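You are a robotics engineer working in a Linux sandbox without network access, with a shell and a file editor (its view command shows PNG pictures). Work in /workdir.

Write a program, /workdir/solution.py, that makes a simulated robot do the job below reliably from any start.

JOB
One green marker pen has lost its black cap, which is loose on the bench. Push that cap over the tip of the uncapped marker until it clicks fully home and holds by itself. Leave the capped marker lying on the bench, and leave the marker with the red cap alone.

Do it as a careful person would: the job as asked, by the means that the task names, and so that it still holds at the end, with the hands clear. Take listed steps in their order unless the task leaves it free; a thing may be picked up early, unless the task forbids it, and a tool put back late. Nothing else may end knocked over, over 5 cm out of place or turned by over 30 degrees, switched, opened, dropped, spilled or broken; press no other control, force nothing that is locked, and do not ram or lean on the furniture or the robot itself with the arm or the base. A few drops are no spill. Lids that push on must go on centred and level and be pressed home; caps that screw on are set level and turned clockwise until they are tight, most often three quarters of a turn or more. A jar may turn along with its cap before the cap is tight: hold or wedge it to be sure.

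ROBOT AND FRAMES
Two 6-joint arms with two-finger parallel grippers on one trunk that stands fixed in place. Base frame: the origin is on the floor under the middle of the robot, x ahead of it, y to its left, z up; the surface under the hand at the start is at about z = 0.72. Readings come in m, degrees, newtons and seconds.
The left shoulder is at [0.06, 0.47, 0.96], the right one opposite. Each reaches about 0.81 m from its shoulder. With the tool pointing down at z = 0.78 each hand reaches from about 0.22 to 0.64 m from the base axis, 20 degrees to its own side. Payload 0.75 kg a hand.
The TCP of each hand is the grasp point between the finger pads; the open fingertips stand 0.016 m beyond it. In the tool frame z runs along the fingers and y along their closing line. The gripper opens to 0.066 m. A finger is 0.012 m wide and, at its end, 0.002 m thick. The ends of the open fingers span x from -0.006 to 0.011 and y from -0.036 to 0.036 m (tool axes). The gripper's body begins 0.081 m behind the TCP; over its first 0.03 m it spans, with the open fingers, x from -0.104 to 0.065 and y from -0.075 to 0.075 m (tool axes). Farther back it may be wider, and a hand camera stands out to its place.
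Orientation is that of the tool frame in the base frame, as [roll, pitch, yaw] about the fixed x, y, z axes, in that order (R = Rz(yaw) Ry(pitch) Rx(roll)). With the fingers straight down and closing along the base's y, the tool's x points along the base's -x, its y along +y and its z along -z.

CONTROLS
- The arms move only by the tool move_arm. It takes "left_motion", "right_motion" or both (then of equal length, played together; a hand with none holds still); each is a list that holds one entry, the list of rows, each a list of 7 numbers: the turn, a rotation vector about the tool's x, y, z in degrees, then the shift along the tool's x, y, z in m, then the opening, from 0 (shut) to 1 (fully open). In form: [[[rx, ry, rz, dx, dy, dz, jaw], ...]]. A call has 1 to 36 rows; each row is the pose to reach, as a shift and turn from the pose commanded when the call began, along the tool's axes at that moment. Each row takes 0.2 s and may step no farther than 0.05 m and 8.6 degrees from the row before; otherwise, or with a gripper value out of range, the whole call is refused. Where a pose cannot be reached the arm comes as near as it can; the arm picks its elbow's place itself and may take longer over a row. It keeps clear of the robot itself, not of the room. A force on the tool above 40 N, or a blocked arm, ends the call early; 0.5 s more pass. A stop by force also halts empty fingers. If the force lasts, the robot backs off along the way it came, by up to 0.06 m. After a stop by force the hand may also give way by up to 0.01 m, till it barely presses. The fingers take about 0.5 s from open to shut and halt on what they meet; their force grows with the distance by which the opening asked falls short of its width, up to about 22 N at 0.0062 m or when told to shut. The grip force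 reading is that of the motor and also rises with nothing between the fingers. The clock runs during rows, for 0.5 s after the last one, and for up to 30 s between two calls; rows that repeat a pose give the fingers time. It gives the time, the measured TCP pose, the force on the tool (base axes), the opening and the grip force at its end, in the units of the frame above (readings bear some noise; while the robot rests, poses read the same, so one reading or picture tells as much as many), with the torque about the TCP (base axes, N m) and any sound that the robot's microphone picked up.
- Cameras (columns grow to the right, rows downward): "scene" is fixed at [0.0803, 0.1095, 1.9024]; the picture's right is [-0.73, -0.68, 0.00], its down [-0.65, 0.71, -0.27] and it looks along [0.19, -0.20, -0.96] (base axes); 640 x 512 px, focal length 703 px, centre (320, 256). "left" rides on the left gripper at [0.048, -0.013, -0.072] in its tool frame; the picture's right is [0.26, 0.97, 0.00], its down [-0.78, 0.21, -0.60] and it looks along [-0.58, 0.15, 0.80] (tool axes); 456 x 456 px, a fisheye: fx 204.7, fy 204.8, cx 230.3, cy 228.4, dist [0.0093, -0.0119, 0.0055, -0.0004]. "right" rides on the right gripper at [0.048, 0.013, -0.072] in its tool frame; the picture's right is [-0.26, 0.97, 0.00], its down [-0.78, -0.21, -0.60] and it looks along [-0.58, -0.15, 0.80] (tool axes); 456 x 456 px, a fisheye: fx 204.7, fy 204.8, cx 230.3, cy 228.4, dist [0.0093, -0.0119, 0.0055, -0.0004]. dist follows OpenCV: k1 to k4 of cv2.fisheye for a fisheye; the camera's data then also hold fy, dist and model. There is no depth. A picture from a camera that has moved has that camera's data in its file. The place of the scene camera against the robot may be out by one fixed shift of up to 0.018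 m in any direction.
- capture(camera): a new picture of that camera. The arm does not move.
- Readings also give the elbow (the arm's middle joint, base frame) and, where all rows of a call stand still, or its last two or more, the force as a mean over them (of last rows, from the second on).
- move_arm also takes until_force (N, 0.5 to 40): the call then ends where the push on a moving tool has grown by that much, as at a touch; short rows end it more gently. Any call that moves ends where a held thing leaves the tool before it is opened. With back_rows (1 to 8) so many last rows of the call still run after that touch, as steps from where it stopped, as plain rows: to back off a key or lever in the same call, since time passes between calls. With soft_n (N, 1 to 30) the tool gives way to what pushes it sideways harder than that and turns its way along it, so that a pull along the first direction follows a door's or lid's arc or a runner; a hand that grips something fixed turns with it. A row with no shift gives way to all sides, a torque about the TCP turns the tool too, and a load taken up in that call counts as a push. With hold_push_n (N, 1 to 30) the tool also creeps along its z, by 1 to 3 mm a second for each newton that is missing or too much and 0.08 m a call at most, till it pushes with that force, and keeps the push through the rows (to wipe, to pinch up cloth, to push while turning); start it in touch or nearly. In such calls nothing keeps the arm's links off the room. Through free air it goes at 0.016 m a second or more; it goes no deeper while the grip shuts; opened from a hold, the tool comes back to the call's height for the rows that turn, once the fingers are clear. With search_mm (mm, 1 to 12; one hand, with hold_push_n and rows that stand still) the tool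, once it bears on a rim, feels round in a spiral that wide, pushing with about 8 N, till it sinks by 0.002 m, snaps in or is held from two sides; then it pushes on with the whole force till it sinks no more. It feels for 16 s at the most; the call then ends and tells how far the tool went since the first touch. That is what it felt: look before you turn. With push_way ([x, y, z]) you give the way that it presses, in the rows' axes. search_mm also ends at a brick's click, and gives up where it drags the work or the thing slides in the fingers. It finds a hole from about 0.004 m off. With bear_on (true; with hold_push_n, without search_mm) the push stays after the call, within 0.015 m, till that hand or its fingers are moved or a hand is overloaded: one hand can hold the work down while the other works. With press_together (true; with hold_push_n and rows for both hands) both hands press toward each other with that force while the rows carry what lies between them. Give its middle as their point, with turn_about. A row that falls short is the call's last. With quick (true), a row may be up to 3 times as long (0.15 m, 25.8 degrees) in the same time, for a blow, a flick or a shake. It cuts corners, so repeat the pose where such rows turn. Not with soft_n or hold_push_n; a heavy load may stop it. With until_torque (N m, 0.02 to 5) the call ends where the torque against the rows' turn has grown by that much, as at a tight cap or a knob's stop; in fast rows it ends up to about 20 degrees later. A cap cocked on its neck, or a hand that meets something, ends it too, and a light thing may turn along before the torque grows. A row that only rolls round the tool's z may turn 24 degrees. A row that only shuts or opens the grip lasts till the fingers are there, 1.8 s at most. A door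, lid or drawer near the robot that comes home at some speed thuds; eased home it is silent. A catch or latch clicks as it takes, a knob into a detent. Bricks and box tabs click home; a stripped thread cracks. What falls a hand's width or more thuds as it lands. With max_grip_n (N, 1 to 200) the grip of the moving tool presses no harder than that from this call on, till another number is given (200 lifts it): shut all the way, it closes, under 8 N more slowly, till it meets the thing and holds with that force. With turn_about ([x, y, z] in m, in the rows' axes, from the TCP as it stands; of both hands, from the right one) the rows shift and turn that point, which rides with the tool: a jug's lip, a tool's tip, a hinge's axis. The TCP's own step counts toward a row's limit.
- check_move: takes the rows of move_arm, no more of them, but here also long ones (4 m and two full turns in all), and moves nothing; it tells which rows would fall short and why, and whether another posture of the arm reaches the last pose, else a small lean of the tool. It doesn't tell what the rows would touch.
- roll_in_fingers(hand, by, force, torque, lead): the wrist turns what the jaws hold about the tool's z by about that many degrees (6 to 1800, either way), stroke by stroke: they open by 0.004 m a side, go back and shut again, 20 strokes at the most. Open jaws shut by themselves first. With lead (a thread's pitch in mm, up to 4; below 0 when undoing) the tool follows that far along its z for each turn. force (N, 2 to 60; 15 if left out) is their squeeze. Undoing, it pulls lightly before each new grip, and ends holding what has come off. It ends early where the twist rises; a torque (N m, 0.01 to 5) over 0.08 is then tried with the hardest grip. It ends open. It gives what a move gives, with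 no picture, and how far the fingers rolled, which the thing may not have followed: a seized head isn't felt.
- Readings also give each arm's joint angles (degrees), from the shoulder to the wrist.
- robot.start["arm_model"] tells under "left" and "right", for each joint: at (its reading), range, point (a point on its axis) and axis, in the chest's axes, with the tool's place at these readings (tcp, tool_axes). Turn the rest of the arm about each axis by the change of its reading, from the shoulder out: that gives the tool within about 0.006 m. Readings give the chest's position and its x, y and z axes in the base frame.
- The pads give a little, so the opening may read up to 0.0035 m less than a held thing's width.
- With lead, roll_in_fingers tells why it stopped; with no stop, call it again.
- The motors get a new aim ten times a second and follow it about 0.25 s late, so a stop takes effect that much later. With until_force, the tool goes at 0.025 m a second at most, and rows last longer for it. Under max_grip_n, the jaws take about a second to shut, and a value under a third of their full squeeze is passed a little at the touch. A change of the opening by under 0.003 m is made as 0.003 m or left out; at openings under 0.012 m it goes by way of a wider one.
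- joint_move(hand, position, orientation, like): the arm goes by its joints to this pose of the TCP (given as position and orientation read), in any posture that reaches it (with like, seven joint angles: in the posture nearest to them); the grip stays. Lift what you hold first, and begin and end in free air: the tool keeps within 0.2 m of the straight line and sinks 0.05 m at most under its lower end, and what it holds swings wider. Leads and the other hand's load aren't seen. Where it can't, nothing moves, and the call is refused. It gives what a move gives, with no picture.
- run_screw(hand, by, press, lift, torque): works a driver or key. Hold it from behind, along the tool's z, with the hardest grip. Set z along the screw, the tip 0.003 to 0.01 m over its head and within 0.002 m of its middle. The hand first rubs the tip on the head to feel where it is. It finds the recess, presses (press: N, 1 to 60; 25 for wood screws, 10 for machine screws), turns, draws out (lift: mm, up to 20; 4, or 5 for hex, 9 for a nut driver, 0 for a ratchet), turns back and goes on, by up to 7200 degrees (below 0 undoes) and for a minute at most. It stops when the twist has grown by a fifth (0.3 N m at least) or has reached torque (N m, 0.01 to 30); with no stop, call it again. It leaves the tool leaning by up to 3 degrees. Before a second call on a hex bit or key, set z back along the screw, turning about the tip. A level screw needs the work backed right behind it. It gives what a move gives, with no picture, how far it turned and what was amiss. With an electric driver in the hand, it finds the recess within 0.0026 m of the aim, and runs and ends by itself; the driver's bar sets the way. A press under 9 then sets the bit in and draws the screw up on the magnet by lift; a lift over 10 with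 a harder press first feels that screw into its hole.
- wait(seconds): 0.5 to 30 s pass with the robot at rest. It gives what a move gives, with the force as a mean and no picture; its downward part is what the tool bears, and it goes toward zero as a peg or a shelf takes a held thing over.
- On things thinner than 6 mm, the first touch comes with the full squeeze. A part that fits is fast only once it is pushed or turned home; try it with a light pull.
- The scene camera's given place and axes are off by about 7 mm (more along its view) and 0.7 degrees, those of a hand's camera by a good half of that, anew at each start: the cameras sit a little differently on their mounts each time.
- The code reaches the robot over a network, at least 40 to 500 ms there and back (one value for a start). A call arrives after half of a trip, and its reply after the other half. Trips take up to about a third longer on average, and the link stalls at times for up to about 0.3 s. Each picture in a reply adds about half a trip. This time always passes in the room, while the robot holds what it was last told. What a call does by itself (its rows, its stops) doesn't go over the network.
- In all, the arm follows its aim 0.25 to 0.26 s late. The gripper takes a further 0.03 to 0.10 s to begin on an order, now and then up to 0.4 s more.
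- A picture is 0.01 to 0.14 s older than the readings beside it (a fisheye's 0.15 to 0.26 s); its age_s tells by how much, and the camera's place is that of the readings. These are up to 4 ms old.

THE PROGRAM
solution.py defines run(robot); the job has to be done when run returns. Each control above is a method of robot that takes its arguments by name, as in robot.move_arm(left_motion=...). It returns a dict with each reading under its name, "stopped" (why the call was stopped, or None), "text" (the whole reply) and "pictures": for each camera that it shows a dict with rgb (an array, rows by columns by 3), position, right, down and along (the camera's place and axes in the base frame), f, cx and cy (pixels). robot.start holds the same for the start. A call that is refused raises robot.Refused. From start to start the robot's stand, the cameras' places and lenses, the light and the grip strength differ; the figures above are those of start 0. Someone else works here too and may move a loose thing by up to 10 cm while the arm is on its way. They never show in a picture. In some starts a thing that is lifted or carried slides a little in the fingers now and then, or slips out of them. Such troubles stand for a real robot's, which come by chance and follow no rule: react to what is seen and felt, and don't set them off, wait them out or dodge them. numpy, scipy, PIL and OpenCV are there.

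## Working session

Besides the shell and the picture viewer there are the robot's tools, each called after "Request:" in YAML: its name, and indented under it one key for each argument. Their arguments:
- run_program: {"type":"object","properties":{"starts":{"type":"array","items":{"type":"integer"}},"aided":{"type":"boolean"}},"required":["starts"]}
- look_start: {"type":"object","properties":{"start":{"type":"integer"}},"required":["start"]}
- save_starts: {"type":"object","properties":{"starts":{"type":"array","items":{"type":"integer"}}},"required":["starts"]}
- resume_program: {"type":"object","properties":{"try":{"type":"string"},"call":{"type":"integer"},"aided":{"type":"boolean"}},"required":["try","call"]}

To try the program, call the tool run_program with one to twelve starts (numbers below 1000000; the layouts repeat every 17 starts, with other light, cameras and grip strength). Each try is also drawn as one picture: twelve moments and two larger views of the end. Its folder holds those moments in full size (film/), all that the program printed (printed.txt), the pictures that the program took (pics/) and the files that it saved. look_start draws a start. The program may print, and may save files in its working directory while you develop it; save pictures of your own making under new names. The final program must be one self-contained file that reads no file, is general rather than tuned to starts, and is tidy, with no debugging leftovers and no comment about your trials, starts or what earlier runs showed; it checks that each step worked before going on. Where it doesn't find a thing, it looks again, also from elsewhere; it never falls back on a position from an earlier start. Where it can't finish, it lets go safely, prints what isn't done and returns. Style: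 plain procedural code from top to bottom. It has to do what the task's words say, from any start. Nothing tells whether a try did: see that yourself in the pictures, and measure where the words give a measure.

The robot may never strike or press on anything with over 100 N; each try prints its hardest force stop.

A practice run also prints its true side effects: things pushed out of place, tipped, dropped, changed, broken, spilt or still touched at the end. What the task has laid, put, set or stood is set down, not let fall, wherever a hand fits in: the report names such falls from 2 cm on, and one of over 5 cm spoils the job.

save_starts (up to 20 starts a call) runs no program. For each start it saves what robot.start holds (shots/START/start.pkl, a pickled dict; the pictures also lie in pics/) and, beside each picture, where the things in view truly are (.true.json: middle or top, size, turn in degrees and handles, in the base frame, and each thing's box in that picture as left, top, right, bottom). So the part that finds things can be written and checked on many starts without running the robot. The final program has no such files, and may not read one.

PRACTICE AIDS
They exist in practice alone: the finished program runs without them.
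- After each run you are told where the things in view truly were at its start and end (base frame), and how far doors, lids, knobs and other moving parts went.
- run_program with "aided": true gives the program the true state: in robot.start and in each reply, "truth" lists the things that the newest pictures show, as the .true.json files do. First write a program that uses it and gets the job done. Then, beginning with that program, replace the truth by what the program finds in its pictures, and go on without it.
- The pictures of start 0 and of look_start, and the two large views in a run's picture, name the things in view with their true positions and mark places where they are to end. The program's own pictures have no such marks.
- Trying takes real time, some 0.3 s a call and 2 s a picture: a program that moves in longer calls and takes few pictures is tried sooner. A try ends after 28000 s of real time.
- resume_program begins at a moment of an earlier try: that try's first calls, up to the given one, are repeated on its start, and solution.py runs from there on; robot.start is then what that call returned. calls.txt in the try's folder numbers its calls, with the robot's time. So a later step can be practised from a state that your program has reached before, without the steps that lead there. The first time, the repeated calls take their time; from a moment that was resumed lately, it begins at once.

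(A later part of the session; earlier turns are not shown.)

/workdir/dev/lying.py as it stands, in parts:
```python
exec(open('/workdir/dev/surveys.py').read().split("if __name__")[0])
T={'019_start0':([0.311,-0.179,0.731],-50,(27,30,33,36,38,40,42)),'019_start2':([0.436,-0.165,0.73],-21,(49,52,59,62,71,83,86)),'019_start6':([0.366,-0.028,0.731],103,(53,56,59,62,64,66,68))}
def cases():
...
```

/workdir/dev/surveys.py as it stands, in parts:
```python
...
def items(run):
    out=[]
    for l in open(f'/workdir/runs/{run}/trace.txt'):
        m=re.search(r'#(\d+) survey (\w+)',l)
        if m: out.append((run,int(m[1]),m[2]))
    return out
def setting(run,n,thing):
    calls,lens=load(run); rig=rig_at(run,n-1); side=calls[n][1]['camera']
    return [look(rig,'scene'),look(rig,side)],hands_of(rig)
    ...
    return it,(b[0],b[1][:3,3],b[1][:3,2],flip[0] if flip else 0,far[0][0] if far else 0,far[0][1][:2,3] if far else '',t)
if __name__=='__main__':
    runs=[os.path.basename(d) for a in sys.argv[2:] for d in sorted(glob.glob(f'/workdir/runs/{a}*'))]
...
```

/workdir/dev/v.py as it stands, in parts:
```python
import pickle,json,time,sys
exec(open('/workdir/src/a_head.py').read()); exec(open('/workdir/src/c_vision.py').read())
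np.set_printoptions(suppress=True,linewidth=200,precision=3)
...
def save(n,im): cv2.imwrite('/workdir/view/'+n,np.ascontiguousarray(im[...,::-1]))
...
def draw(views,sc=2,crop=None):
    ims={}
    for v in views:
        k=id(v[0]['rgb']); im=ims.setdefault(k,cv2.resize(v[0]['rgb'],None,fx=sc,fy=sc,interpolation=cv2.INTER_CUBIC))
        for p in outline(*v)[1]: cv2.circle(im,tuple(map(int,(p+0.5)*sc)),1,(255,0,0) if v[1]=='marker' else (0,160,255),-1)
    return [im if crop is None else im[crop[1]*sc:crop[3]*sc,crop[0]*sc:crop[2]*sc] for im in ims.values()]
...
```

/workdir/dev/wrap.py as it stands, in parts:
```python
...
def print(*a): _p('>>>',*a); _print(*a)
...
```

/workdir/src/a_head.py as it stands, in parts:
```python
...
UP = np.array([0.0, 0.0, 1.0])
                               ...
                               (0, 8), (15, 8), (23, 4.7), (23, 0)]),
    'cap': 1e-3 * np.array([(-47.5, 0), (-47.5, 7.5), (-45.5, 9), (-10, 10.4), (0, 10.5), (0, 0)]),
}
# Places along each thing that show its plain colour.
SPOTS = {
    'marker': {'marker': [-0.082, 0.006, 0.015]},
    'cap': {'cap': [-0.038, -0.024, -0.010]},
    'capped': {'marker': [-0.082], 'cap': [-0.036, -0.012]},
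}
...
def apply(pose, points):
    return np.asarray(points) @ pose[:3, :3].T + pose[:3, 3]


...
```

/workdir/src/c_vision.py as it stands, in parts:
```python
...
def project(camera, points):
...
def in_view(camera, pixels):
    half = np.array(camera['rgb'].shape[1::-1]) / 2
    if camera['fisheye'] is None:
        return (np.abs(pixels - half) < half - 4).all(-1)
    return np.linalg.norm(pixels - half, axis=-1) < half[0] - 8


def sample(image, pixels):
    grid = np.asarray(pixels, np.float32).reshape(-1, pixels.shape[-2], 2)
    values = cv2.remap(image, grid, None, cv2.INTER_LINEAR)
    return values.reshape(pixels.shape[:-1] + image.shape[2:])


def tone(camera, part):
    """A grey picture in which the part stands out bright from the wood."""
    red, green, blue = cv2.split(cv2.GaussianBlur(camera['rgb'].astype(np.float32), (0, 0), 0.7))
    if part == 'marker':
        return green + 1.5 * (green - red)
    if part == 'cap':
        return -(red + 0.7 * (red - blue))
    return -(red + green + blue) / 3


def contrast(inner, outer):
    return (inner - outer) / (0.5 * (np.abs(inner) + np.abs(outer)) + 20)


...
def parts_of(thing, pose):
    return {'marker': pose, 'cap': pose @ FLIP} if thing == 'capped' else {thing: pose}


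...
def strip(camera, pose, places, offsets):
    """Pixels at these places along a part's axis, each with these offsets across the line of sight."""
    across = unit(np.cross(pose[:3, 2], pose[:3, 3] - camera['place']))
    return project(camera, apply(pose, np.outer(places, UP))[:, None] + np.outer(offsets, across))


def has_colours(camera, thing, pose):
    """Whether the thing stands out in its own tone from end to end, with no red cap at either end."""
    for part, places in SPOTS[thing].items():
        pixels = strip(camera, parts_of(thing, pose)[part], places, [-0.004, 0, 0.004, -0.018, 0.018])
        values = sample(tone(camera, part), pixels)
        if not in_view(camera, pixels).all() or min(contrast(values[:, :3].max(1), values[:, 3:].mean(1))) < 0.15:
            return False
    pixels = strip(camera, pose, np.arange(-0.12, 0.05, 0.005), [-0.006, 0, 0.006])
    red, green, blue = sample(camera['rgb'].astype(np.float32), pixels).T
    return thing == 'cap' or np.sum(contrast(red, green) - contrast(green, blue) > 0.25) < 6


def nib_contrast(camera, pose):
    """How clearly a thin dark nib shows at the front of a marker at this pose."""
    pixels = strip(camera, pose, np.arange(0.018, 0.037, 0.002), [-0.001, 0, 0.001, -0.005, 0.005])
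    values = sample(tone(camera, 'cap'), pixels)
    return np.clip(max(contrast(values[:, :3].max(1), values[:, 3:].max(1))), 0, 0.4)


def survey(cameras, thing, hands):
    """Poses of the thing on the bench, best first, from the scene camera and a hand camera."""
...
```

```bash
cd /workdir && python - <<'E'
p='src/a_head.py'; s=open(p).read()
s=s.replace("""    'cap': 1e-3 * np.array([(-47.5, 0), (-47.5, 7.5), (-45.5, 9), (-10, 10.4), (0, 10.5), (0, 0)]),
""","""    'cap': 1e-3 * np.array([(-47.5, 0), (-47.5, 7.4), (-45.5, 8.9), (-38, 10), (-28, 10.2),
                            (-6, 10.3), (-3, 10.5), (0, 10.5), (0, 0)]),
""")
open(p,'w').write(s)
p='src/c_vision.py'; s=open(p).read()
a=s.index('def has_colours'); b=s.index('def nib_contrast')
s=s[:a]+'''def has_colours(camera, thing, pose):
    """Whether the thing stands out in its own tone from end to end, with nothing red on or by it."""
    for part, places in SPOTS[thing].items():
        pixels = strip(camera, parts_of(thing, pose)[part], places, [-0.004, 0, 0.004, -0.02, 0.02])
        values = sample(tone(camera, part), pixels)
        contrasts = contrast(values[:, :3].max(1, keepdims=True), values[:, 3:])
        if not in_view(camera, pixels).all() or min(*contrasts.mean(0), *contrasts.mean(1)) < 0.15:
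            return False
    ends = (-0.06, 0.015) if thing == 'cap' else (-0.12, 0.05)
    pixels = strip(camera, pose, np.arange(*ends, 0.005), np.linspace(-0.018, 0.018, 7))
    red, green, blue = sample(camera['rgb'].astype(np.float32), pixels).T
    return np.sum(contrast(red, green) - contrast(green, blue) > 0.25) < 6


'''+s[b:]
s=s.replace("return -(red + 0.7 * (red - blue))","return -(red + (red - blue))")
open(p,'w').write(s)
E
cat > /tmp/c11.py <<'E'
exec(open('dev/surveys.py').read().split("if __name__")[0])
from multiprocessing import Pool
def f(it):
    cv2.setNumThreads(1)
    cams,H=setting(*it); r=survey(cams,'cap',H); ims=[]
    tr={'019_start0':(0.311,-0.179),'019_start2':(0.436,-0.165),'019_start6':(0.366,-0.028)}.get(it[0]) if it[1]>12 else None
    good=lambda p: np.linalg.norm(apply(p,-0.024*UP)[:2]-tr)<0.04 if tr else (abs(p[0,3]-0.35)<0.04 and -0.22<p[1,3]<-0.05)
    G=[(s,p) for s,p in r if good(p)]; F=[(s,p) for s,p in r if not good(p)]
    if F:
        for c in cams:
            im=draw([(c,'cap',{'cap':F[0][1]},H)],2)[0]; m=(project(c,apply(F[0][1],-0.024*UP))*2).astype(int).clip(0,900)
            im=cv2.copyMakeBorder(im,80,80,80,80,0)[m[1]:m[1]+160,m[0]:m[0]+160].copy()
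            cv2.putText(im,'%s %d %.2f/%.2f'%(it[0][9:],it[1],F[0][0],G[0][0] if G else 0),(2,14),0,0.45,(255,255,0),1); ims.append(im)
    return it,[(round(float(s),2),np.round(p[:3,2],1).tolist()) for s,p in G[:1]+[x for x in G if x[1][:3,2]@G[0][1][:3,2]<0.7][:1]],ims
its=[i for d in sorted(glob.glob('runs/01[6]*')+glob.glob('runs/019_start[026]')) for i in items(os.path.basename(d)) if i[2]=='cap' and i[1]<90]
with Pool() as p: A=p.map(f,its)
for a in A:
    if a[0][1]>12 or not a[1] or len(a[1])>1 or a[1][0][0]<2: print(a[0][0][9:],a[0][1],a[1])
I=[x for a in A for x in a[2]]; print(len(I)//2,'false of',len(A))
I+=[0*I[0]]*(-len(I)%10)
save('c11.png',np.vstack([np.hstack(I[i:i+10]) for i in range(0,len(I),10)]))
E
python /tmp/c11.py
```

```text
100 6 [(2.62, [0.0, 0.0, -1.0]), (1.2, [0.5, 0.9, -0.0])]
100 9 [(2.56, [0.0, -0.0, -1.0]), (1.14, [-0.1, -1.0, 0.1])]
101 9 [(2.58, [-0.0, 0.0, -1.0]), (1.14, [0.2, 0.9, -0.2])]
102 6 [(1.86, [0.0, 0.0, -1.0])]
102 9 [(1.98, [0.0, -0.0, -1.0])]
103 6 [(2.54, [0.1, -0.0, -1.0]), (1.42, [0.4, 0.9, -0.3])]
103 9 [(2.55, [0.0, -0.1, -1.0]), (1.3, [0.1, 1.0, -0.2])]
104 6 [(2.57, [0.0, 0.0, -1.0]), (1.13, [0.5, 0.8, -0.0])]
106 6 [(2.63, [0.0, 0.0, -1.0]), (1.43, [0.4, 0.9, -0.2])]
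106 9 [(2.51, [-0.0, -0.0, -1.0]), (1.18, [-0.2, -1.0, 0.1])]
109 6 [(2.11, [0.0, 0.0, -1.0]), (1.33, [0.4, 0.9, -0.3])]
109 9 [(2.36, [-0.0, -0.0, -1.0]), (1.24, [0.2, 1.0, -0.2])]
111 6 [(2.47, [0.1, -0.0, -1.0]), (0.78, [0.6, -0.8, -0.0])]
111 9 [(2.55, [0.0, -0.0, -1.0]), (0.7, [0.6, -0.8, -0.0])]
0 27 [(2.21, [0.6, -0.8, 0.0]), (1.76, [-0.6, 0.8, -0.0])]
0 30 [(1.49, [0.7, -0.8, 0.1]), (1.26, [-0.6, 0.8, -0.0])]
0 33 [(1.62, [0.6, -0.8, -0.0])]
0 36 [(1.52, [0.7, -0.8, -0.0]), (1.2, [-0.6, 0.8, -0.0])]
2 46 [(1.29, [0.9, -0.4, -0.0]), (0.98, [-0.9, 0.4, -0.0])]
2 49 [(2.14, [0.9, -0.4, 0.1]), (1.63, [-0.9, 0.4, -0.0])]
2 52 [(1.5, [-0.1, 0.1, -1.0]), (1.46, [0.9, -0.3, 0.0])]
2 56 [(1.25, [0.9, -0.4, -0.0]), (0.95, [-0.1, -0.1, -1.0])]
2 59 [(2.27, [0.9, -0.3, 0.0]), (1.69, [-1.0, 0.3, -0.0])]
2 62 [(1.45, [0.9, -0.4, 0.1]), (1.17, [-0.1, 0.1, -1.0])]
2 65 [(1.24, [0.9, -0.4, -0.0]), (0.99, [-0.9, 0.4, -0.0])]
2 68 [(2.19, [0.9, -0.3, 0.0]), (1.64, [-0.9, 0.3, -0.0])]
2 71 [(1.37, [0.9, -0.3, 0.1])]
2 74 [(1.26, [0.9, -0.4, -0.0]), (0.95, [-0.1, -0.1, -1.0])]
2 77 [(1.22, [0.9, -0.4, -0.0]), (0.94, [-0.1, -0.1, -1.0])]
2 80 [(1.98, [0.9, -0.4, 0.0]), (1.08, [-0.9, 0.4, -0.0])]
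2 83 [(1.45, [0.9, -0.3, 0.1])]
2 86 [(2.43, [0.9, -0.4, -0.0]), (1.97, [-0.9, 0.4, -0.0])]
2 89 [(2.07, [0.9, -0.4, 0.0]), (1.06, [-0.1, -0.1, -1.0])]
6 6 [(2.41, [0.0, 0.1, -1.0]), (0.68, [0.7, -0.7, -0.0])]
6 9 [(2.5, [0.0, -0.0, -1.0]), (0.71, [0.7, -0.7, -0.0])]
6 53 [(2.41, [-0.3, 1.0, 0.0]), (2.0, [0.3, -1.0, -0.0])]
6 56 [(2.11, [-0.2, 1.0, 0.0]), (1.43, [0.2, -1.0, -0.0])]
6 59 [(2.42, [-0.3, 1.0, 0.0]), (2.08, [0.3, -1.0, -0.1])]
10 false of 52
```

View /workdir/view/c11.png

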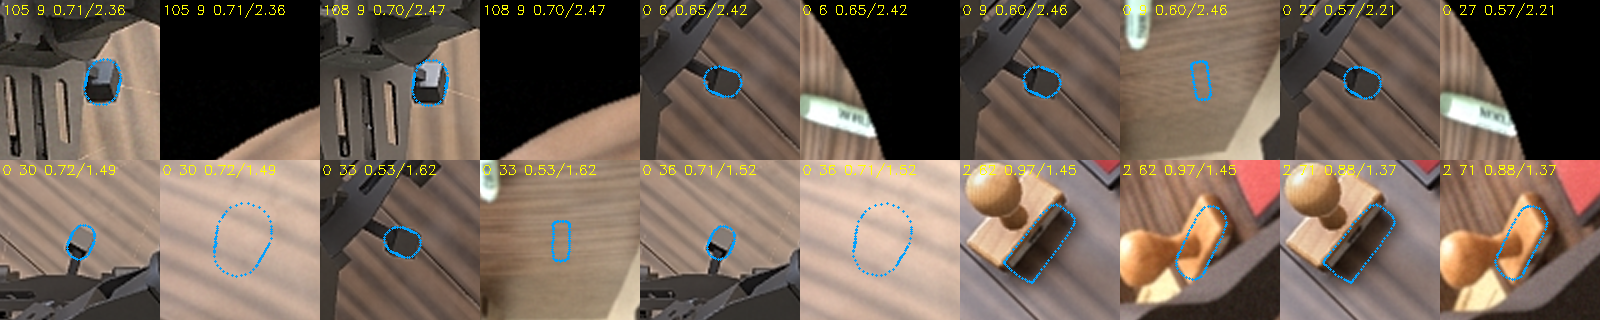

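```bash
cd /workdir && ls && ls dev src && wc -l src/* && cat src/a_head.py src/b_arms.py
```

```text
__pycache__
dev
pics
runs
shots
solution.py
src
start0
view
dev:
base.py
build.sh
cam.py
ctl.py
e1.py
e2.py
e3.py
e4.py
e4a.py
e5.py
e5a.py
e6.py
e7.py
e8.py
fingerfit.py
firsts.py
fit.py
inject.py
kin.py
lib.py
lying.py
mkinject.py
mont.py
off.pkl
profile.py
src_v1
surveys.py
t.py
v.py
wrap.py

src:
a_head.py
b_arms.py
c_vision.py
d_task.py
  108 src/a_head.py
  148 src/b_arms.py
  324 src/c_vision.py
  354 src/d_task.py
  934 total
"""Push the loose black cap onto the bare green marker and lay the marker back on the bench.

The right hand takes the cap and the left hand the marker. Both parts are located by fitting
their outlines in the pictures. The hands line them up low over the bench, press the cap home
and try it with a light pull.

A pose is a 4 x 4 matrix. A part's z runs along its axis: the marker's origin is its shoulder,
with z toward the nib; the cap's origin is its mouth, with z pointing out of it.
"""
import cv2
import numpy as np
from scipy.spatial.transform import Rotation

BENCH = 0.72
ATTEMPTS = 10
UP = np.array([0.0, 0.0, 1.0])
ORIGIN = np.eye(4)
FLIP = np.diag([1.0, -1.0, -1.0, 1.0])

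SIDES = ('left', 'right')
OUTWARD = {'left': 1, 'right': -1}
PART = {'left': 'marker', 'right': 'cap'}

# Rows of (place along the axis, radius).
PROFILE = {
    'marker': 1e-3 * np.array([(-92, 0), (-92, 7.3), (-90.5, 8.5), (-62, 9.9), (-1, 10), (0, 9.5),
                               (0, 8), (15, 8), (23, 4.7), (23, 0)]),
    'cap': 1e-3 * np.array([(-47.5, 0), (-47.5, 7.4), (-45.5, 8.9), (-38, 10), (-28, 10.2),
                            (-6, 10.3), (-3, 10.5), (0, 10.5), (0, 0)]),
}
# Places along each thing that show its plain colour.
SPOTS = {
    'marker': {'marker': [-0.082, 0.006, 0.015]},
    'cap': {'cap': [-0.038, -0.024, -0.010]},
    'capped': {'marker': [-0.082], 'cap': [-0.036, -0.012]},
}
# The share of an outline that has to lie on edges for a part to count as seen.
GOOD_FIT = 0.5

# The six joints that move, and how far friction makes each one lag behind its command.
JOINTS = [0, 1, 3, 4, 5, 6]
LAG = np.radians([0.15, 1.1, 0.42, 0.25, 0.28, 0.22])

# Outer corners of a hand in its tool frame: fingertips, finger rail and both camera mounts.
HAND_CORNERS = np.array([(x, sign * y, z) for sign in (-1, 1) for x, y, z in [
    (0.003, 0.012, 0.016), (0.035, 0.075, -0.081), (-0.035, 0.075, -0.081),
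    (0.065, 0.02, -0.07), (-0.104, 0.03, -0.081), (-0.104, 0.03, -0.14)]])


class Trouble(Exception):
    """A step did not work."""


# ---------------------------------------------------------------- geometry

def unit(vector):
    return np.asarray(vector, float) / np.linalg.norm(vector, axis=-1, keepdims=True)


def heading(degrees):
    return np.array([np.cos(np.radians(degrees)), np.sin(np.radians(degrees)), 0.0])


def rotation(vector):
    return cv2.Rodrigues(np.asarray(vector, float))[0]


def turn_of(pose):
    return Rotation.from_matrix(pose[:3, :3]).as_rotvec()


def frame(point, z, x):
    """The pose at a point with this z axis, and its x axis as near to x as can be."""
    z = unit(z)
    x = unit(x - np.dot(x, z) * z)
    pose = np.eye(4)
    pose[:3] = np.c_[x, np.cross(z, x), z, point]
    return pose


def inv(pose):
    return np.linalg.inv(pose)


def apply(pose, points):
    return np.asarray(points) @ pose[:3, :3].T + pose[:3, 3]


def shifted(pose, shift):
    pose = pose.copy()
    pose[:3, 3] += shift
    return pose


def nudged(pose, change):
    """Move a pose in its own axes: three shifts, then up to three turns."""
    step = np.eye(4)
    step[:3, :3] = rotation(np.r_[change[3:], 0, 0, 0][:3])
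    step[:3, 3] = change[:3]
    return pose @ step


def apart(a, b):
    """The distance and the angle, in degrees, between two poses."""
    step = inv(a) @ b
    return np.linalg.norm(step[:3, 3]), np.degrees(np.linalg.norm(turn_of(step)))


# ---------------------------------------------------------------- arms

def make_arm(start, side):
    model = start['arm_model'][side]
    axes, chest = np.transpose(start['chest axes']), np.array(start['chest position'])
    tool = axes @ np.transpose(model['tool_axes'])
    return {'zero': np.radians(model['at'])[JOINTS], 'range': np.radians(model['range'])[JOINTS],
            'points': np.array(model['point'])[JOINTS] @ axes.T + chest,
            'axes': unit(np.array(model['axis'])[JOINTS] @ axes.T),
            'tool': frame(axes @ model['tcp'] + chest, tool[:, 2], tool[:, 0]),
            'lag': np.zeros(6), 'jaw': 1.0, 'lens': np.zeros(3), 'grip': None, 'home': None}


def forward(arm, angles):
    """The tool's pose at these joint angles, and its Jacobian."""
    pose, axes, points = np.eye(4), [], []
    for axis, point, angle in zip(arm['axes'], arm['points'], angles - arm['zero']):
        axes.append(pose[:3, :3] @ axis)
        points.append(apply(pose, point))
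        joint = np.eye(4)
        joint[:3, :3] = rotation(axis * angle)
        joint[:3, 3] = point - joint[:3, :3] @ point
        pose = pose @ joint
    pose = pose @ arm['tool']
    return pose, np.hstack([np.cross(axes, pose[:3, 3] - points), axes]).T


def inverse(arm, goal, angles):
    """Joint angles near these that give the goal pose, or None."""
    for _ in range(30):
        pose, jacobian = forward(arm, angles)
        error = np.r_[goal[:3, 3] - pose[:3, 3], turn_of(goal @ inv(pose))]
        if np.abs(error).max() < 1e-6:
            return angles
        step = np.linalg.solve(jacobian.T @ jacobian + 1e-6 * np.eye(6), jacobian.T @ error)
        angles = angles + step * min(1, 0.4 / np.abs(step).max())
    return None


def posture(arm, goal, margin=1):
    """Joint angles for a pose, some degrees clear of the limits and of a straight wrist, or None."""
    for seed in [arm['angles']] + [arm['zero'] + [0, 0, 0, 0, 0, roll] for roll in (0, 2, -2)]:
        angles = inverse(arm, goal, seed)
        if angles is not None:
            angles = (angles + np.pi) % (2 * np.pi) - np.pi
            room = min(*(angles - arm['range'][:, 0]), *(arm['range'][:, 1] - angles), angles[4] - 0.1)
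            if room > np.radians(margin):
                return angles
    return None


def lowest(rig, side, tool):
    """The height of the lowest point of a hand at this pose and of what it holds."""
    points, grip = HAND_CORNERS, rig[side]['grip']
    if grip is not None:
        ends = (-0.092, 0.048) if side == 'left' else (-0.048, 0)
        points = np.vstack([points, apply(grip, np.outer(ends, UP))])
    return apply(tool, points)[:, 2].min()


def waypoints(rig, side, target, count):
    """Joint angles that take the tool straight to the target, rising where its turn would dip."""
    arm = rig[side]
    first, last = arm['pose'], forward(arm, target)[0]
    floor = min(lowest(rig, side, first), lowest(rig, side, last))
    path = []
    for share in np.arange(1, count + 1) / count:
        angles = arm['angles'] + share * (target - arm['angles'])
        tool = forward(arm, angles)[0]
        tool[:3, 3] = first[:3, 3] + share * (last[:3, 3] - first[:3, 3])
        tool[2, 3] += max(0, floor - lowest(rig, side, tool))
        straight = inverse(arm, tool, angles)
        path.append(angles if straight is None else straight)
    return path


def take_readings(rig, reply):
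    for side in SIDES:
        arm = rig[side]
        arm['pose'] = shifted(ORIGIN, reply[side + '_position'])
        arm['pose'][:3, :3] = Rotation.from_euler('xyz', reply[side + '_orientation'], True).as_matrix()
        read = np.radians(reply[side + '_joint angles'])[JOINTS]
        exact = inverse(arm, arm['pose'], read)
        arm['angles'] = read if exact is None else exact
        arm['opening'] = reply[side + '_opening']
    heard = str(reply.get('heard'))
    if rig['mated'] and ('snap' in heard or 'pop' in heard):
        rig['latched'] = 'pop' not in heard


def play(rig, side, steps, **options):
    """Move one hand through these steps from its commanded pose; object to a stop or a lost part."""
    rows = [[*np.degrees(turn_of(step)).tolist(), *step[:3, 3].tolist(), rig[side]['jaw']] for step in steps]
    try:
        reply = rig['robot'].move_arm(**{side + '_motion': [rows]}, **options)
    except rig['robot'].Refused as refusal:
        raise Trouble(f'a move was refused: {refusal}')
    take_readings(rig, reply)
    if reply['stopped']:
        rig[side]['lag'] = np.zeros(6)
    lost = [hand for hand in SIDES if rig[hand]['grip'] is not None and rig[hand]['opening'] < 0.013]
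    for hand in lost:
        rig[hand]['grip'] = None
    if lost or reply['stopped']:
        raise Trouble(f'the {PART[lost[0]]} slipped out' if lost else reply['stopped'])


def follow(rig, side, path):
    """Go through joint angles, commanding each joint ahead by as much as it will lag."""
    arm = rig[side]
    before = aim = arm['angles']
    lag = arm['lag']
    back, steps = inv(forward(arm, aim + lag)[0]), []
    for angles in path:
        moving = np.abs(angles - aim) > 0.001
        lag, aim = np.where(moving, np.sign(angles - aim) * LAG, lag), np.where(moving, angles, aim)
        steps.append(back @ forward(arm, aim + lag)[0])
    arm['lag'] = lag
    play(rig, side, steps)
    slid = ((arm['angles'] - before) * np.sign(lag) > 0.0026) | (np.abs(aim - before) > 0.05)
    arm['lag'] = np.where(slid, lag, np.clip(aim + lag - arm['angles'], -LAG, LAG))


def reach(rig, side, goal, pace=0.02, within=0.004, tries=2):
    """Bring the tool to a pose, at most pace metres a row, correcting by the readings."""
    arm = rig[side]
    target = posture(arm, goal)
    if target is None:
        raise Trouble(f'the {side} arm cannot reach far enough')
    for _ in range(tries):
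        poses = [arm['pose']] + [forward(arm, angles)[0] for angles in waypoints(rig, side, target, 8)]
        distance, angle = np.max([apart(a, b) for a, b in zip(poses, poses[1:])], 0)
        path = waypoints(rig, side, target, int(8 * max(distance / pace, angle / 5)) + 1)
        for first in range(0, len(path), 36):
            follow(rig, side, path[first:first + 36])
        distance, angle = apart(arm['pose'], goal)
        if distance < within and angle < 1.5:
            return
    if distance > 0.025:
        raise Trouble(f'the {side} arm fell short')


def set_jaw(rig, side, jaw):
    if rig[side]['jaw'] != jaw:
        rig[side]['jaw'] = jaw
        play(rig, side, [ORIGIN] * 3)
```

```bash
cd /workdir && cat src/c_vision.py
```

```text
# ---------------------------------------------------------------- cameras

def make_camera(picture):
    left, _, right = np.linalg.svd(np.c_[picture['right'], picture['down'], picture['along']])
    return {'axes': left @ right, 'place': np.array(picture['position'], float),
            'focal': np.array([picture['f'], picture.get('fy', picture['f'])]),
            'centre': np.array([picture['cx'], picture['cy']]),
            'fisheye': picture['dist'] if picture.get('model') == 'fisheye' else None,
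            'rgb': picture['rgb']}


def seen_from(pose, camera):
    """The same camera, described in the axes of a pose."""
    return dict(camera, axes=pose[:3, :3].T @ camera['axes'], place=apply(inv(pose), camera['place']))


def project(camera, points):
    local = (points - camera['place']) @ camera['axes']
    across, depth = local[..., :2], local[..., 2:]
    if camera['fisheye'] is None:
        return across / np.maximum(depth, 1e-3) * camera['focal'] + camera['centre']
    radius = np.linalg.norm(across, axis=-1, keepdims=True) + 1e-12
    angle = np.arctan2(radius, depth)
    bent = angle * np.polyval([*camera['fisheye'][::-1], 1], angle ** 2)
    return across / radius * bent * camera['focal'] + camera['centre']


def in_view(camera, pixels):
    half = np.array(camera['rgb'].shape[1::-1]) / 2
    if camera['fisheye'] is None:
        return (np.abs(pixels - half) < half - 4).all(-1)
    return np.linalg.norm(pixels - half, axis=-1) < half[0] - 8


def sample(image, pixels):
    grid = np.asarray(pixels, np.float32).reshape(-1, pixels.shape[-2], 2)
    values = cv2.remap(image, grid, None, cv2.INTER_LINEAR)
    return values.reshape(pixels.shape[:-1] + image.shape[2:])


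def tone(camera, part):
    """A grey picture in which the part stands out bright from the wood."""
    red, green, blue = cv2.split(cv2.GaussianBlur(camera['rgb'].astype(np.float32), (0, 0), 0.7))
    if part == 'marker':
        return green + 1.5 * (green - red)
    if part == 'cap':
        return -(red + (red - blue))
    return -(red + green + blue) / 3


def contrast(inner, outer):
    return (inner - outer) / (0.5 * (np.abs(inner) + np.abs(outer)) + 20)


def edge_contrast(image, pixels, normals, gap):
    return contrast(sample(image, pixels - gap * normals), sample(image, pixels + gap * normals))


def find_edges(image, pixels, normals, span):
    """The falling edge nearest to each pixel along its normal, and a weight for its clearness."""
    steps = np.arange(-span - 1, span + 1.01, 0.25)
    values = sample(image, pixels[:, None] + steps[:, None] * normals[:, None])
    fall, steps, rows = values[:, :-8] - values[:, 8:], steps[4:-4], np.arange(len(pixels))
    peak = np.argmax(fall * np.exp(-0.5 * (steps / span) ** 2), 1).clip(2, len(steps) - 3)
    for _ in range(3):
        climb = np.argmax([fall[rows, peak + k] for k in (-1, 0, 1)], 0) - 1
        peak = (peak + climb).clip(2, len(steps) - 3)
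    before, top, after = (fall[rows, peak + k] for k in (-2, 0, 2))
    fine = (0.25 * (before - after) / np.minimum(before - 2 * top + after, -1e-3)).clip(-0.25, 0.25)
    edges = pixels + (steps[peak] + fine)[:, None] * normals
    weights = ((edge_contrast(image, edges, normals, 1.5) - 0.04) / 0.16).clip(0, 1)
    return edges, weights * (top >= np.maximum(before, after))


def robust_step(slopes, errors, weights, scale, prior):
    """A least-squares step that discounts outliers; each unknown has a unit prior, now at prior."""
    step = np.zeros(len(prior))
    weighted = slopes.T * weights
    for _ in range(6):
        step = -np.linalg.solve(weighted @ slopes + np.eye(len(prior)), weighted @ errors + prior)
        weighted = slopes.T * weights / (1 + ((errors + slopes @ step) / scale) ** 2)
    return step


def lens_offset(cameras, opening):
    """How far a hand camera sits from its given place, judged by the edges of the open fingers."""
    points, tangents = [], []
    for sign in (-1, 1):
        for corner, way, distances, sense in [
                ((0.0073, opening / 2 + 0.0024, 0.016), (0.2, 0.43, -1), range(2, 22, 2), 1),
                ((0.0073, opening / 2, 0.016), (-1, 0, 0), np.arange(1.5, 9), -1),
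                ((-0.0023, opening / 2, 0.016), (-0.37, 0.103, -1), range(3, 30, 3), -1)]:
            corner, way = np.multiply([corner, way], [1, sign, 1])
            points += [corner + 1e-3 * distance * way for distance in distances]
            tangents += [way * sense * sign] * len(distances)
    camera, points = cameras[0], np.array(points)
    image = np.min([tone(each, 'finger') for each in cameras], 0)
    along = project(camera, points + 1e-4 * np.array(tangents)) - project(camera, points)
    normals = unit(np.c_[along[:, 1], -along[:, 0]])
    offsets = 1e-3 * np.mgrid[-11:12, -11:12, -14:15:2].reshape(3, -1).T
    scores = edge_contrast(image, project(camera, points - offsets[:, None]), normals, 2.5)
    offset = offsets[np.argmax(scores.clip(-0.2, 0.5).mean(1))]
    for span in (4, 3, 2, 2):
        pixels = project(camera, points - offset)
        edges, weights = find_edges(image, pixels, normals, span)
        slopes = [((project(camera, points - offset - 1e-5 * axis) - pixels) * normals).sum(1) * 3e3
                  for axis in np.eye(3)]
        errors = ((pixels - edges) * normals).sum(1)
        offset = offset + 0.03 * robust_step(np.transpose(slopes), errors, weights, 0.3 * span, np.zeros(3))
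    return offset


# ---------------------------------------------------------------- fitting outlines

def contour(part, eye):
    """Points where lines of sight from the eye graze the part, and the surface normals there."""
    steps = np.diff(PROFILE[part], axis=0)
    slants = np.arctan2(-steps[:, 1], steps[:, 0])
    distance = max(np.hypot(eye[0], eye[1]), 1e-6)
    found = []
    for i, ((z, radius), (length, widening)) in enumerate(zip(PROFILE[part], steps)):
        if length > 0.001:
            count = int(np.ceil(length / 0.0025))
            for share in (np.arange(count) + 0.5) / count:
                at, wide = z + share * length, radius + share * widening
                cosine = (wide + (at - eye[2]) * np.tan(slants[i])) / distance
                if abs(cosine) < 1:
                    found += [(at, wide, sign * np.arccos(cosine), slants[i]) for sign in (-1, 1)]
        if i and slants[i] > slants[i - 1]:
            for angle in np.linspace(-np.pi, np.pi, int(radius * 3000), endpoint=False):
                slant = np.arctan((distance * np.cos(angle) - radius) / (z - eye[2] + 1e-9))
                if slants[i - 1] < slant < slants[i]:
                    found.append((z, radius, angle, slant))
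    z, radius, angle, slant = np.reshape(found, (-1, 4)).T
    angle = angle + np.arctan2(eye[1], eye[0])
    radial = np.c_[np.cos(angle), np.sin(angle)]
    return np.c_[radial * radius[:, None], z], np.c_[radial * np.cos(slant)[:, None], np.sin(slant)]


def in_part(part, points):
    z, radius = PROFILE[part].T
    radius = np.interp(points[..., 2], z + 1e-9 * np.arange(len(z)), radius, left=-1, right=-1)
    return np.hypot(points[..., 0], points[..., 1]) < radius


def in_fingers(opening, points):
    back = 0.016 - points[..., 2]
    out = np.abs(points[..., 1]) - opening / 2
    return ((back > -0.002) & (back < 0.1) & (np.abs(points[..., 0] - 0.0025) < 0.0068 + 0.37 * back)
            & (out > 0.1 * back - 0.002) & (out < 0.0044 + 0.5 * back))


def outline(camera, part, poses, hands):
    """The visible outline of one of the parts: its points, their pixels and outward normals."""
    pose = poses[part]
    eye = apply(inv(pose), camera['place'])
    points, normals = contour(part, eye)
    sight = points + 0.001 * normals - eye
    depth, sight = np.linalg.norm(sight, axis=1, keepdims=True), unit(sight)
    beyond = np.arange(-0.08, 0.08, 0.0015)
    probes = apply(pose, eye + (depth + beyond)[..., None] * sight[:, None])
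    hidden = np.zeros(probes.shape[:2], bool)
    for name, other in poses.items():
        hidden |= in_part(name, apply(inv(other), probes)) & ((beyond < 0.003) | (name == part))
    for tool, opening in hands:
        # The black cap has no edge against a black finger behind it either.
        hidden |= (in_fingers(opening, apply(inv(tool), probes)) & (depth + beyond > 0.02)
                   & ((beyond < 0.003) | (part == 'cap')))
    pixels = project(camera, apply(pose, points))
    along = project(camera, apply(pose, points + 1e-4 * np.cross(normals, sight))) - pixels
    outward = project(camera, apply(pose, points + 1e-4 * normals)) - pixels
    across = unit(np.c_[along[:, 1], -along[:, 0]])
    across *= np.sign((outward * across).sum(1, keepdims=True))
    shown = ~hidden.any(1) & in_view(camera, pixels)
    return points[shown], pixels[shown], across[shown]


def match_outline(view, image, span, coarse):
    """Pair outline points with edges: shifted all together if coarse, else one by one."""
    points, pixels, normals = outline(*view)
    if len(points) < 4:
        return points[:0], pixels[:0], normals[:0], np.zeros(0)
    if not coarse:
        edges, weights = find_edges(image, pixels, normals, span)
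        return points, edges, normals, weights
    moves = np.mgrid[-1:1:41j, -1:1:41j, -1:1:5j].reshape(3, -1).T
    moved = pixels + span * moves[:, None, :2] + 0.1 * moves[:, None, 2:] * (pixels - pixels.mean(0))
    scores = edge_contrast(image, moved, normals, 2).clip(-0.15, 0.3).mean(1)
    best = np.argmax(scores - moves ** 2 @ [0.03, 0.03, 0.01])
    return points, moved[best], normals, np.full(len(points), 0.3)


def fit(views_at, spread, spans):
    """Find the unknowns x for which the outlines of views_at(x) lie on edges.

    A view is (camera, part, poses of the parts, hands); spread is how well each unknown is known
    beforehand, and spans how many pixels each view may be off. Gives x and, for each view, the
    share of its outline that matched.
    """
    x = np.zeros(len(spread))
    images = [tone(*view[:2]) for view in views_at(x)]
    for span in (None, 5, 3, 2, 2, 2):
        matches = [match_outline(view, image, span or wide, span is None)
                   for view, image, wide in zip(views_at(x), images, spans)]
        errors = misfit(views_at(x), matches)
        slopes = np.transpose([(misfit(views_at(x + 1e-3 * axis), matches) - errors) * 1e3
                               for axis in np.diag(spread)])
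        weights = np.concatenate([match[3] for match in matches])
        step = robust_step(slopes, errors, weights, 0.3 * span if span else 10, x / spread)
        x = x + step * spread
    matched = weights * np.exp(-0.5 * ((errors + slopes @ step) / 0.7) ** 2)
    ends = np.cumsum([len(match[0]) for match in matches])[:-1]
    return x, [each.sum() / max(len(each), 20) for each in np.split(matched, ends)]


def misfit(views, matches):
    return np.concatenate([((project(camera, apply(poses[part], points)) - edges) * normals).sum(1)
                           for (camera, part, poses, _), (points, edges, normals, _) in zip(views, matches)])


def parts_of(thing, pose):
    return {'marker': pose, 'cap': pose @ FLIP} if thing == 'capped' else {thing: pose}


def locate(camera, thing, guess, hands, doubt=0.012, spread=(0.01, 0.01, 0.01, 0.08, 0.08)):
    """Refine the pose of the marker, the cap or the capped marker in one picture, and score it."""
    def views_at(x):
        poses = parts_of(thing, nudged(guess, x))
        return [(camera, part, poses, hands) for part in poses]

    span = doubt * camera['focal'][0] / np.linalg.norm(guess[:3, 3] - camera['place'])
    x, shares = fit(views_at, np.array(spread), [span, span])
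    return nudged(guess, x), np.mean(shares) - 0.01 * np.sum((x / spread) ** 2)


# ---------------------------------------------------------------- searching the bench

def streaks(camera, part, lengths, hands):
    """The likeliest places, with directions, of a bar of the part's tone and width on the bench."""
    size, middle = 0.002, np.array([0.38, 0, BENCH + 0.012])
    across, along = size * np.mgrid[-250:250, -250:250][..., None]
    flat = project(camera, middle + along * heading(0) + across * heading(90))
    image = tone(camera, part)
    top = np.where(in_view(camera, flat), sample(image, flat), image.max())
    found = []
    for angle in range(0, 180, 10):
        grid = along * heading(angle) + across * heading(angle + 90)
        turned = sample(top, grid[..., :2] / size + 250)
        patch = cv2.blur(turned, (7, 7))
        for length in lengths:
            cells = round(length / size)
            bar = cv2.blur(turned, (cells, 7))
            around = [np.roll(bar, step, 0) for step in (-11, 11)]
            around += [np.roll(patch, step * (cells // 2 + 10), 1) for step in (-1, 1)]
            score = contrast(bar, np.max(around, 0)) * (np.abs(grid) < [0.2, 0.42, 1]).all(-1)
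            peaks = (score > 0.12) & (score == cv2.dilate(score, np.ones((15, 15))))
            found += [(value, middle + point, angle) for value, point in zip(score[peaks], grid[peaks])]
    best = []
    for _, point, angle in sorted(found, key=lambda each: -each[0]):
        if len(best) < 3 and all(np.linalg.norm(point - other) > 0.04 for other, _ in best):
            sight = np.linspace(point, camera['place'], 400)
            if not any(in_fingers(opening, apply(inv(tool), sight)).any() for tool, opening in hands):
                best.append((point, heading(angle)))
    return best


def guesses(camera, thing, hands):
    """The ways in which the thing could rest on the bench so as to explain this picture."""
    part, length, ahead = {'marker': ('marker', 0.1, 0.037), 'capped': ('marker', 0.1, 0.046),
                           'cap': ('cap', 0.046, 0.024)}[thing]
    poses = [frame(middle + sign * ahead * way - 0.002 * UP, sign * way, UP)
             for middle, way in streaks(camera, part, [length], hands) for sign in (-1, 1)]
    if thing == 'cap':
        for middle, way in streaks(camera, part, [0.018, 0.038, 0.058], hands):
            sight = camera['place'] - middle
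            poses.append(frame(middle + sight * 0.012 / sight[2] - 0.024 * UP, -UP, way))
    return poses


def strip(camera, pose, places, offsets):
    """Pixels at these places along a part's axis, each with these offsets across the line of sight."""
    across = unit(np.cross(pose[:3, 2], pose[:3, 3] - camera['place']))
    return project(camera, apply(pose, np.outer(places, UP))[:, None] + np.outer(offsets, across))


def has_colours(camera, thing, pose):
    """Whether the thing stands out in its own tone from end to end, with nothing red on or by it."""
    for part, places in SPOTS[thing].items():
        pixels = strip(camera, parts_of(thing, pose)[part], places, [-0.004, 0, 0.004, -0.02, 0.02])
        values = sample(tone(camera, part), pixels)
        contrasts = contrast(values[:, :3].max(1, keepdims=True), values[:, 3:])
        if not in_view(camera, pixels).all() or min(*contrasts.mean(0), *contrasts.mean(1)) < 0.15:
            return False
    ends = (-0.06, 0.015) if thing == 'cap' else (-0.12, 0.05)
    pixels = strip(camera, pose, np.arange(*ends, 0.005), np.linspace(-0.018, 0.018, 7))
    red, green, blue = sample(camera['rgb'].astype(np.float32), pixels).T
    return np.sum(contrast(red, green) - contrast(green, blue) > 0.25) < 6


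def nib_contrast(camera, pose):
    """How clearly a thin dark nib shows at the front of a marker at this pose."""
    pixels = strip(camera, pose, np.arange(0.018, 0.037, 0.002), [-0.001, 0, 0.001, -0.005, 0.005])
    values = sample(tone(camera, 'cap'), pixels)
    return np.clip(max(contrast(values[:, :3].max(1), values[:, 3:].max(1))), 0, 0.4)


def survey(cameras, thing, hands):
    """Poses of the thing on the bench, best first, from the scene camera and a hand camera."""
    results = []
    for guess in [pose for camera in cameras for pose in guesses(camera, thing, hands)]:
        total, best = 0, None
        for camera, weight, sight in zip(cameras, (1, 2), (np.inf, 0.38)):
            if np.linalg.norm(guess[:3, 3] - camera['place']) > sight:
                continue
            pose, score = locate(camera, thing, guess, hands, 0.025)
            if score > GOOD_FIT and has_colours(camera, thing, pose):
                total += weight * (score + (nib_contrast(camera, pose) if thing == 'marker' else 0))
                best = pose
            else:
                total += weight * max(score, 0) / 2
        if best is not None:
            results.append((total, best))
    return sorted(results, key=lambda each: -each[0])
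```

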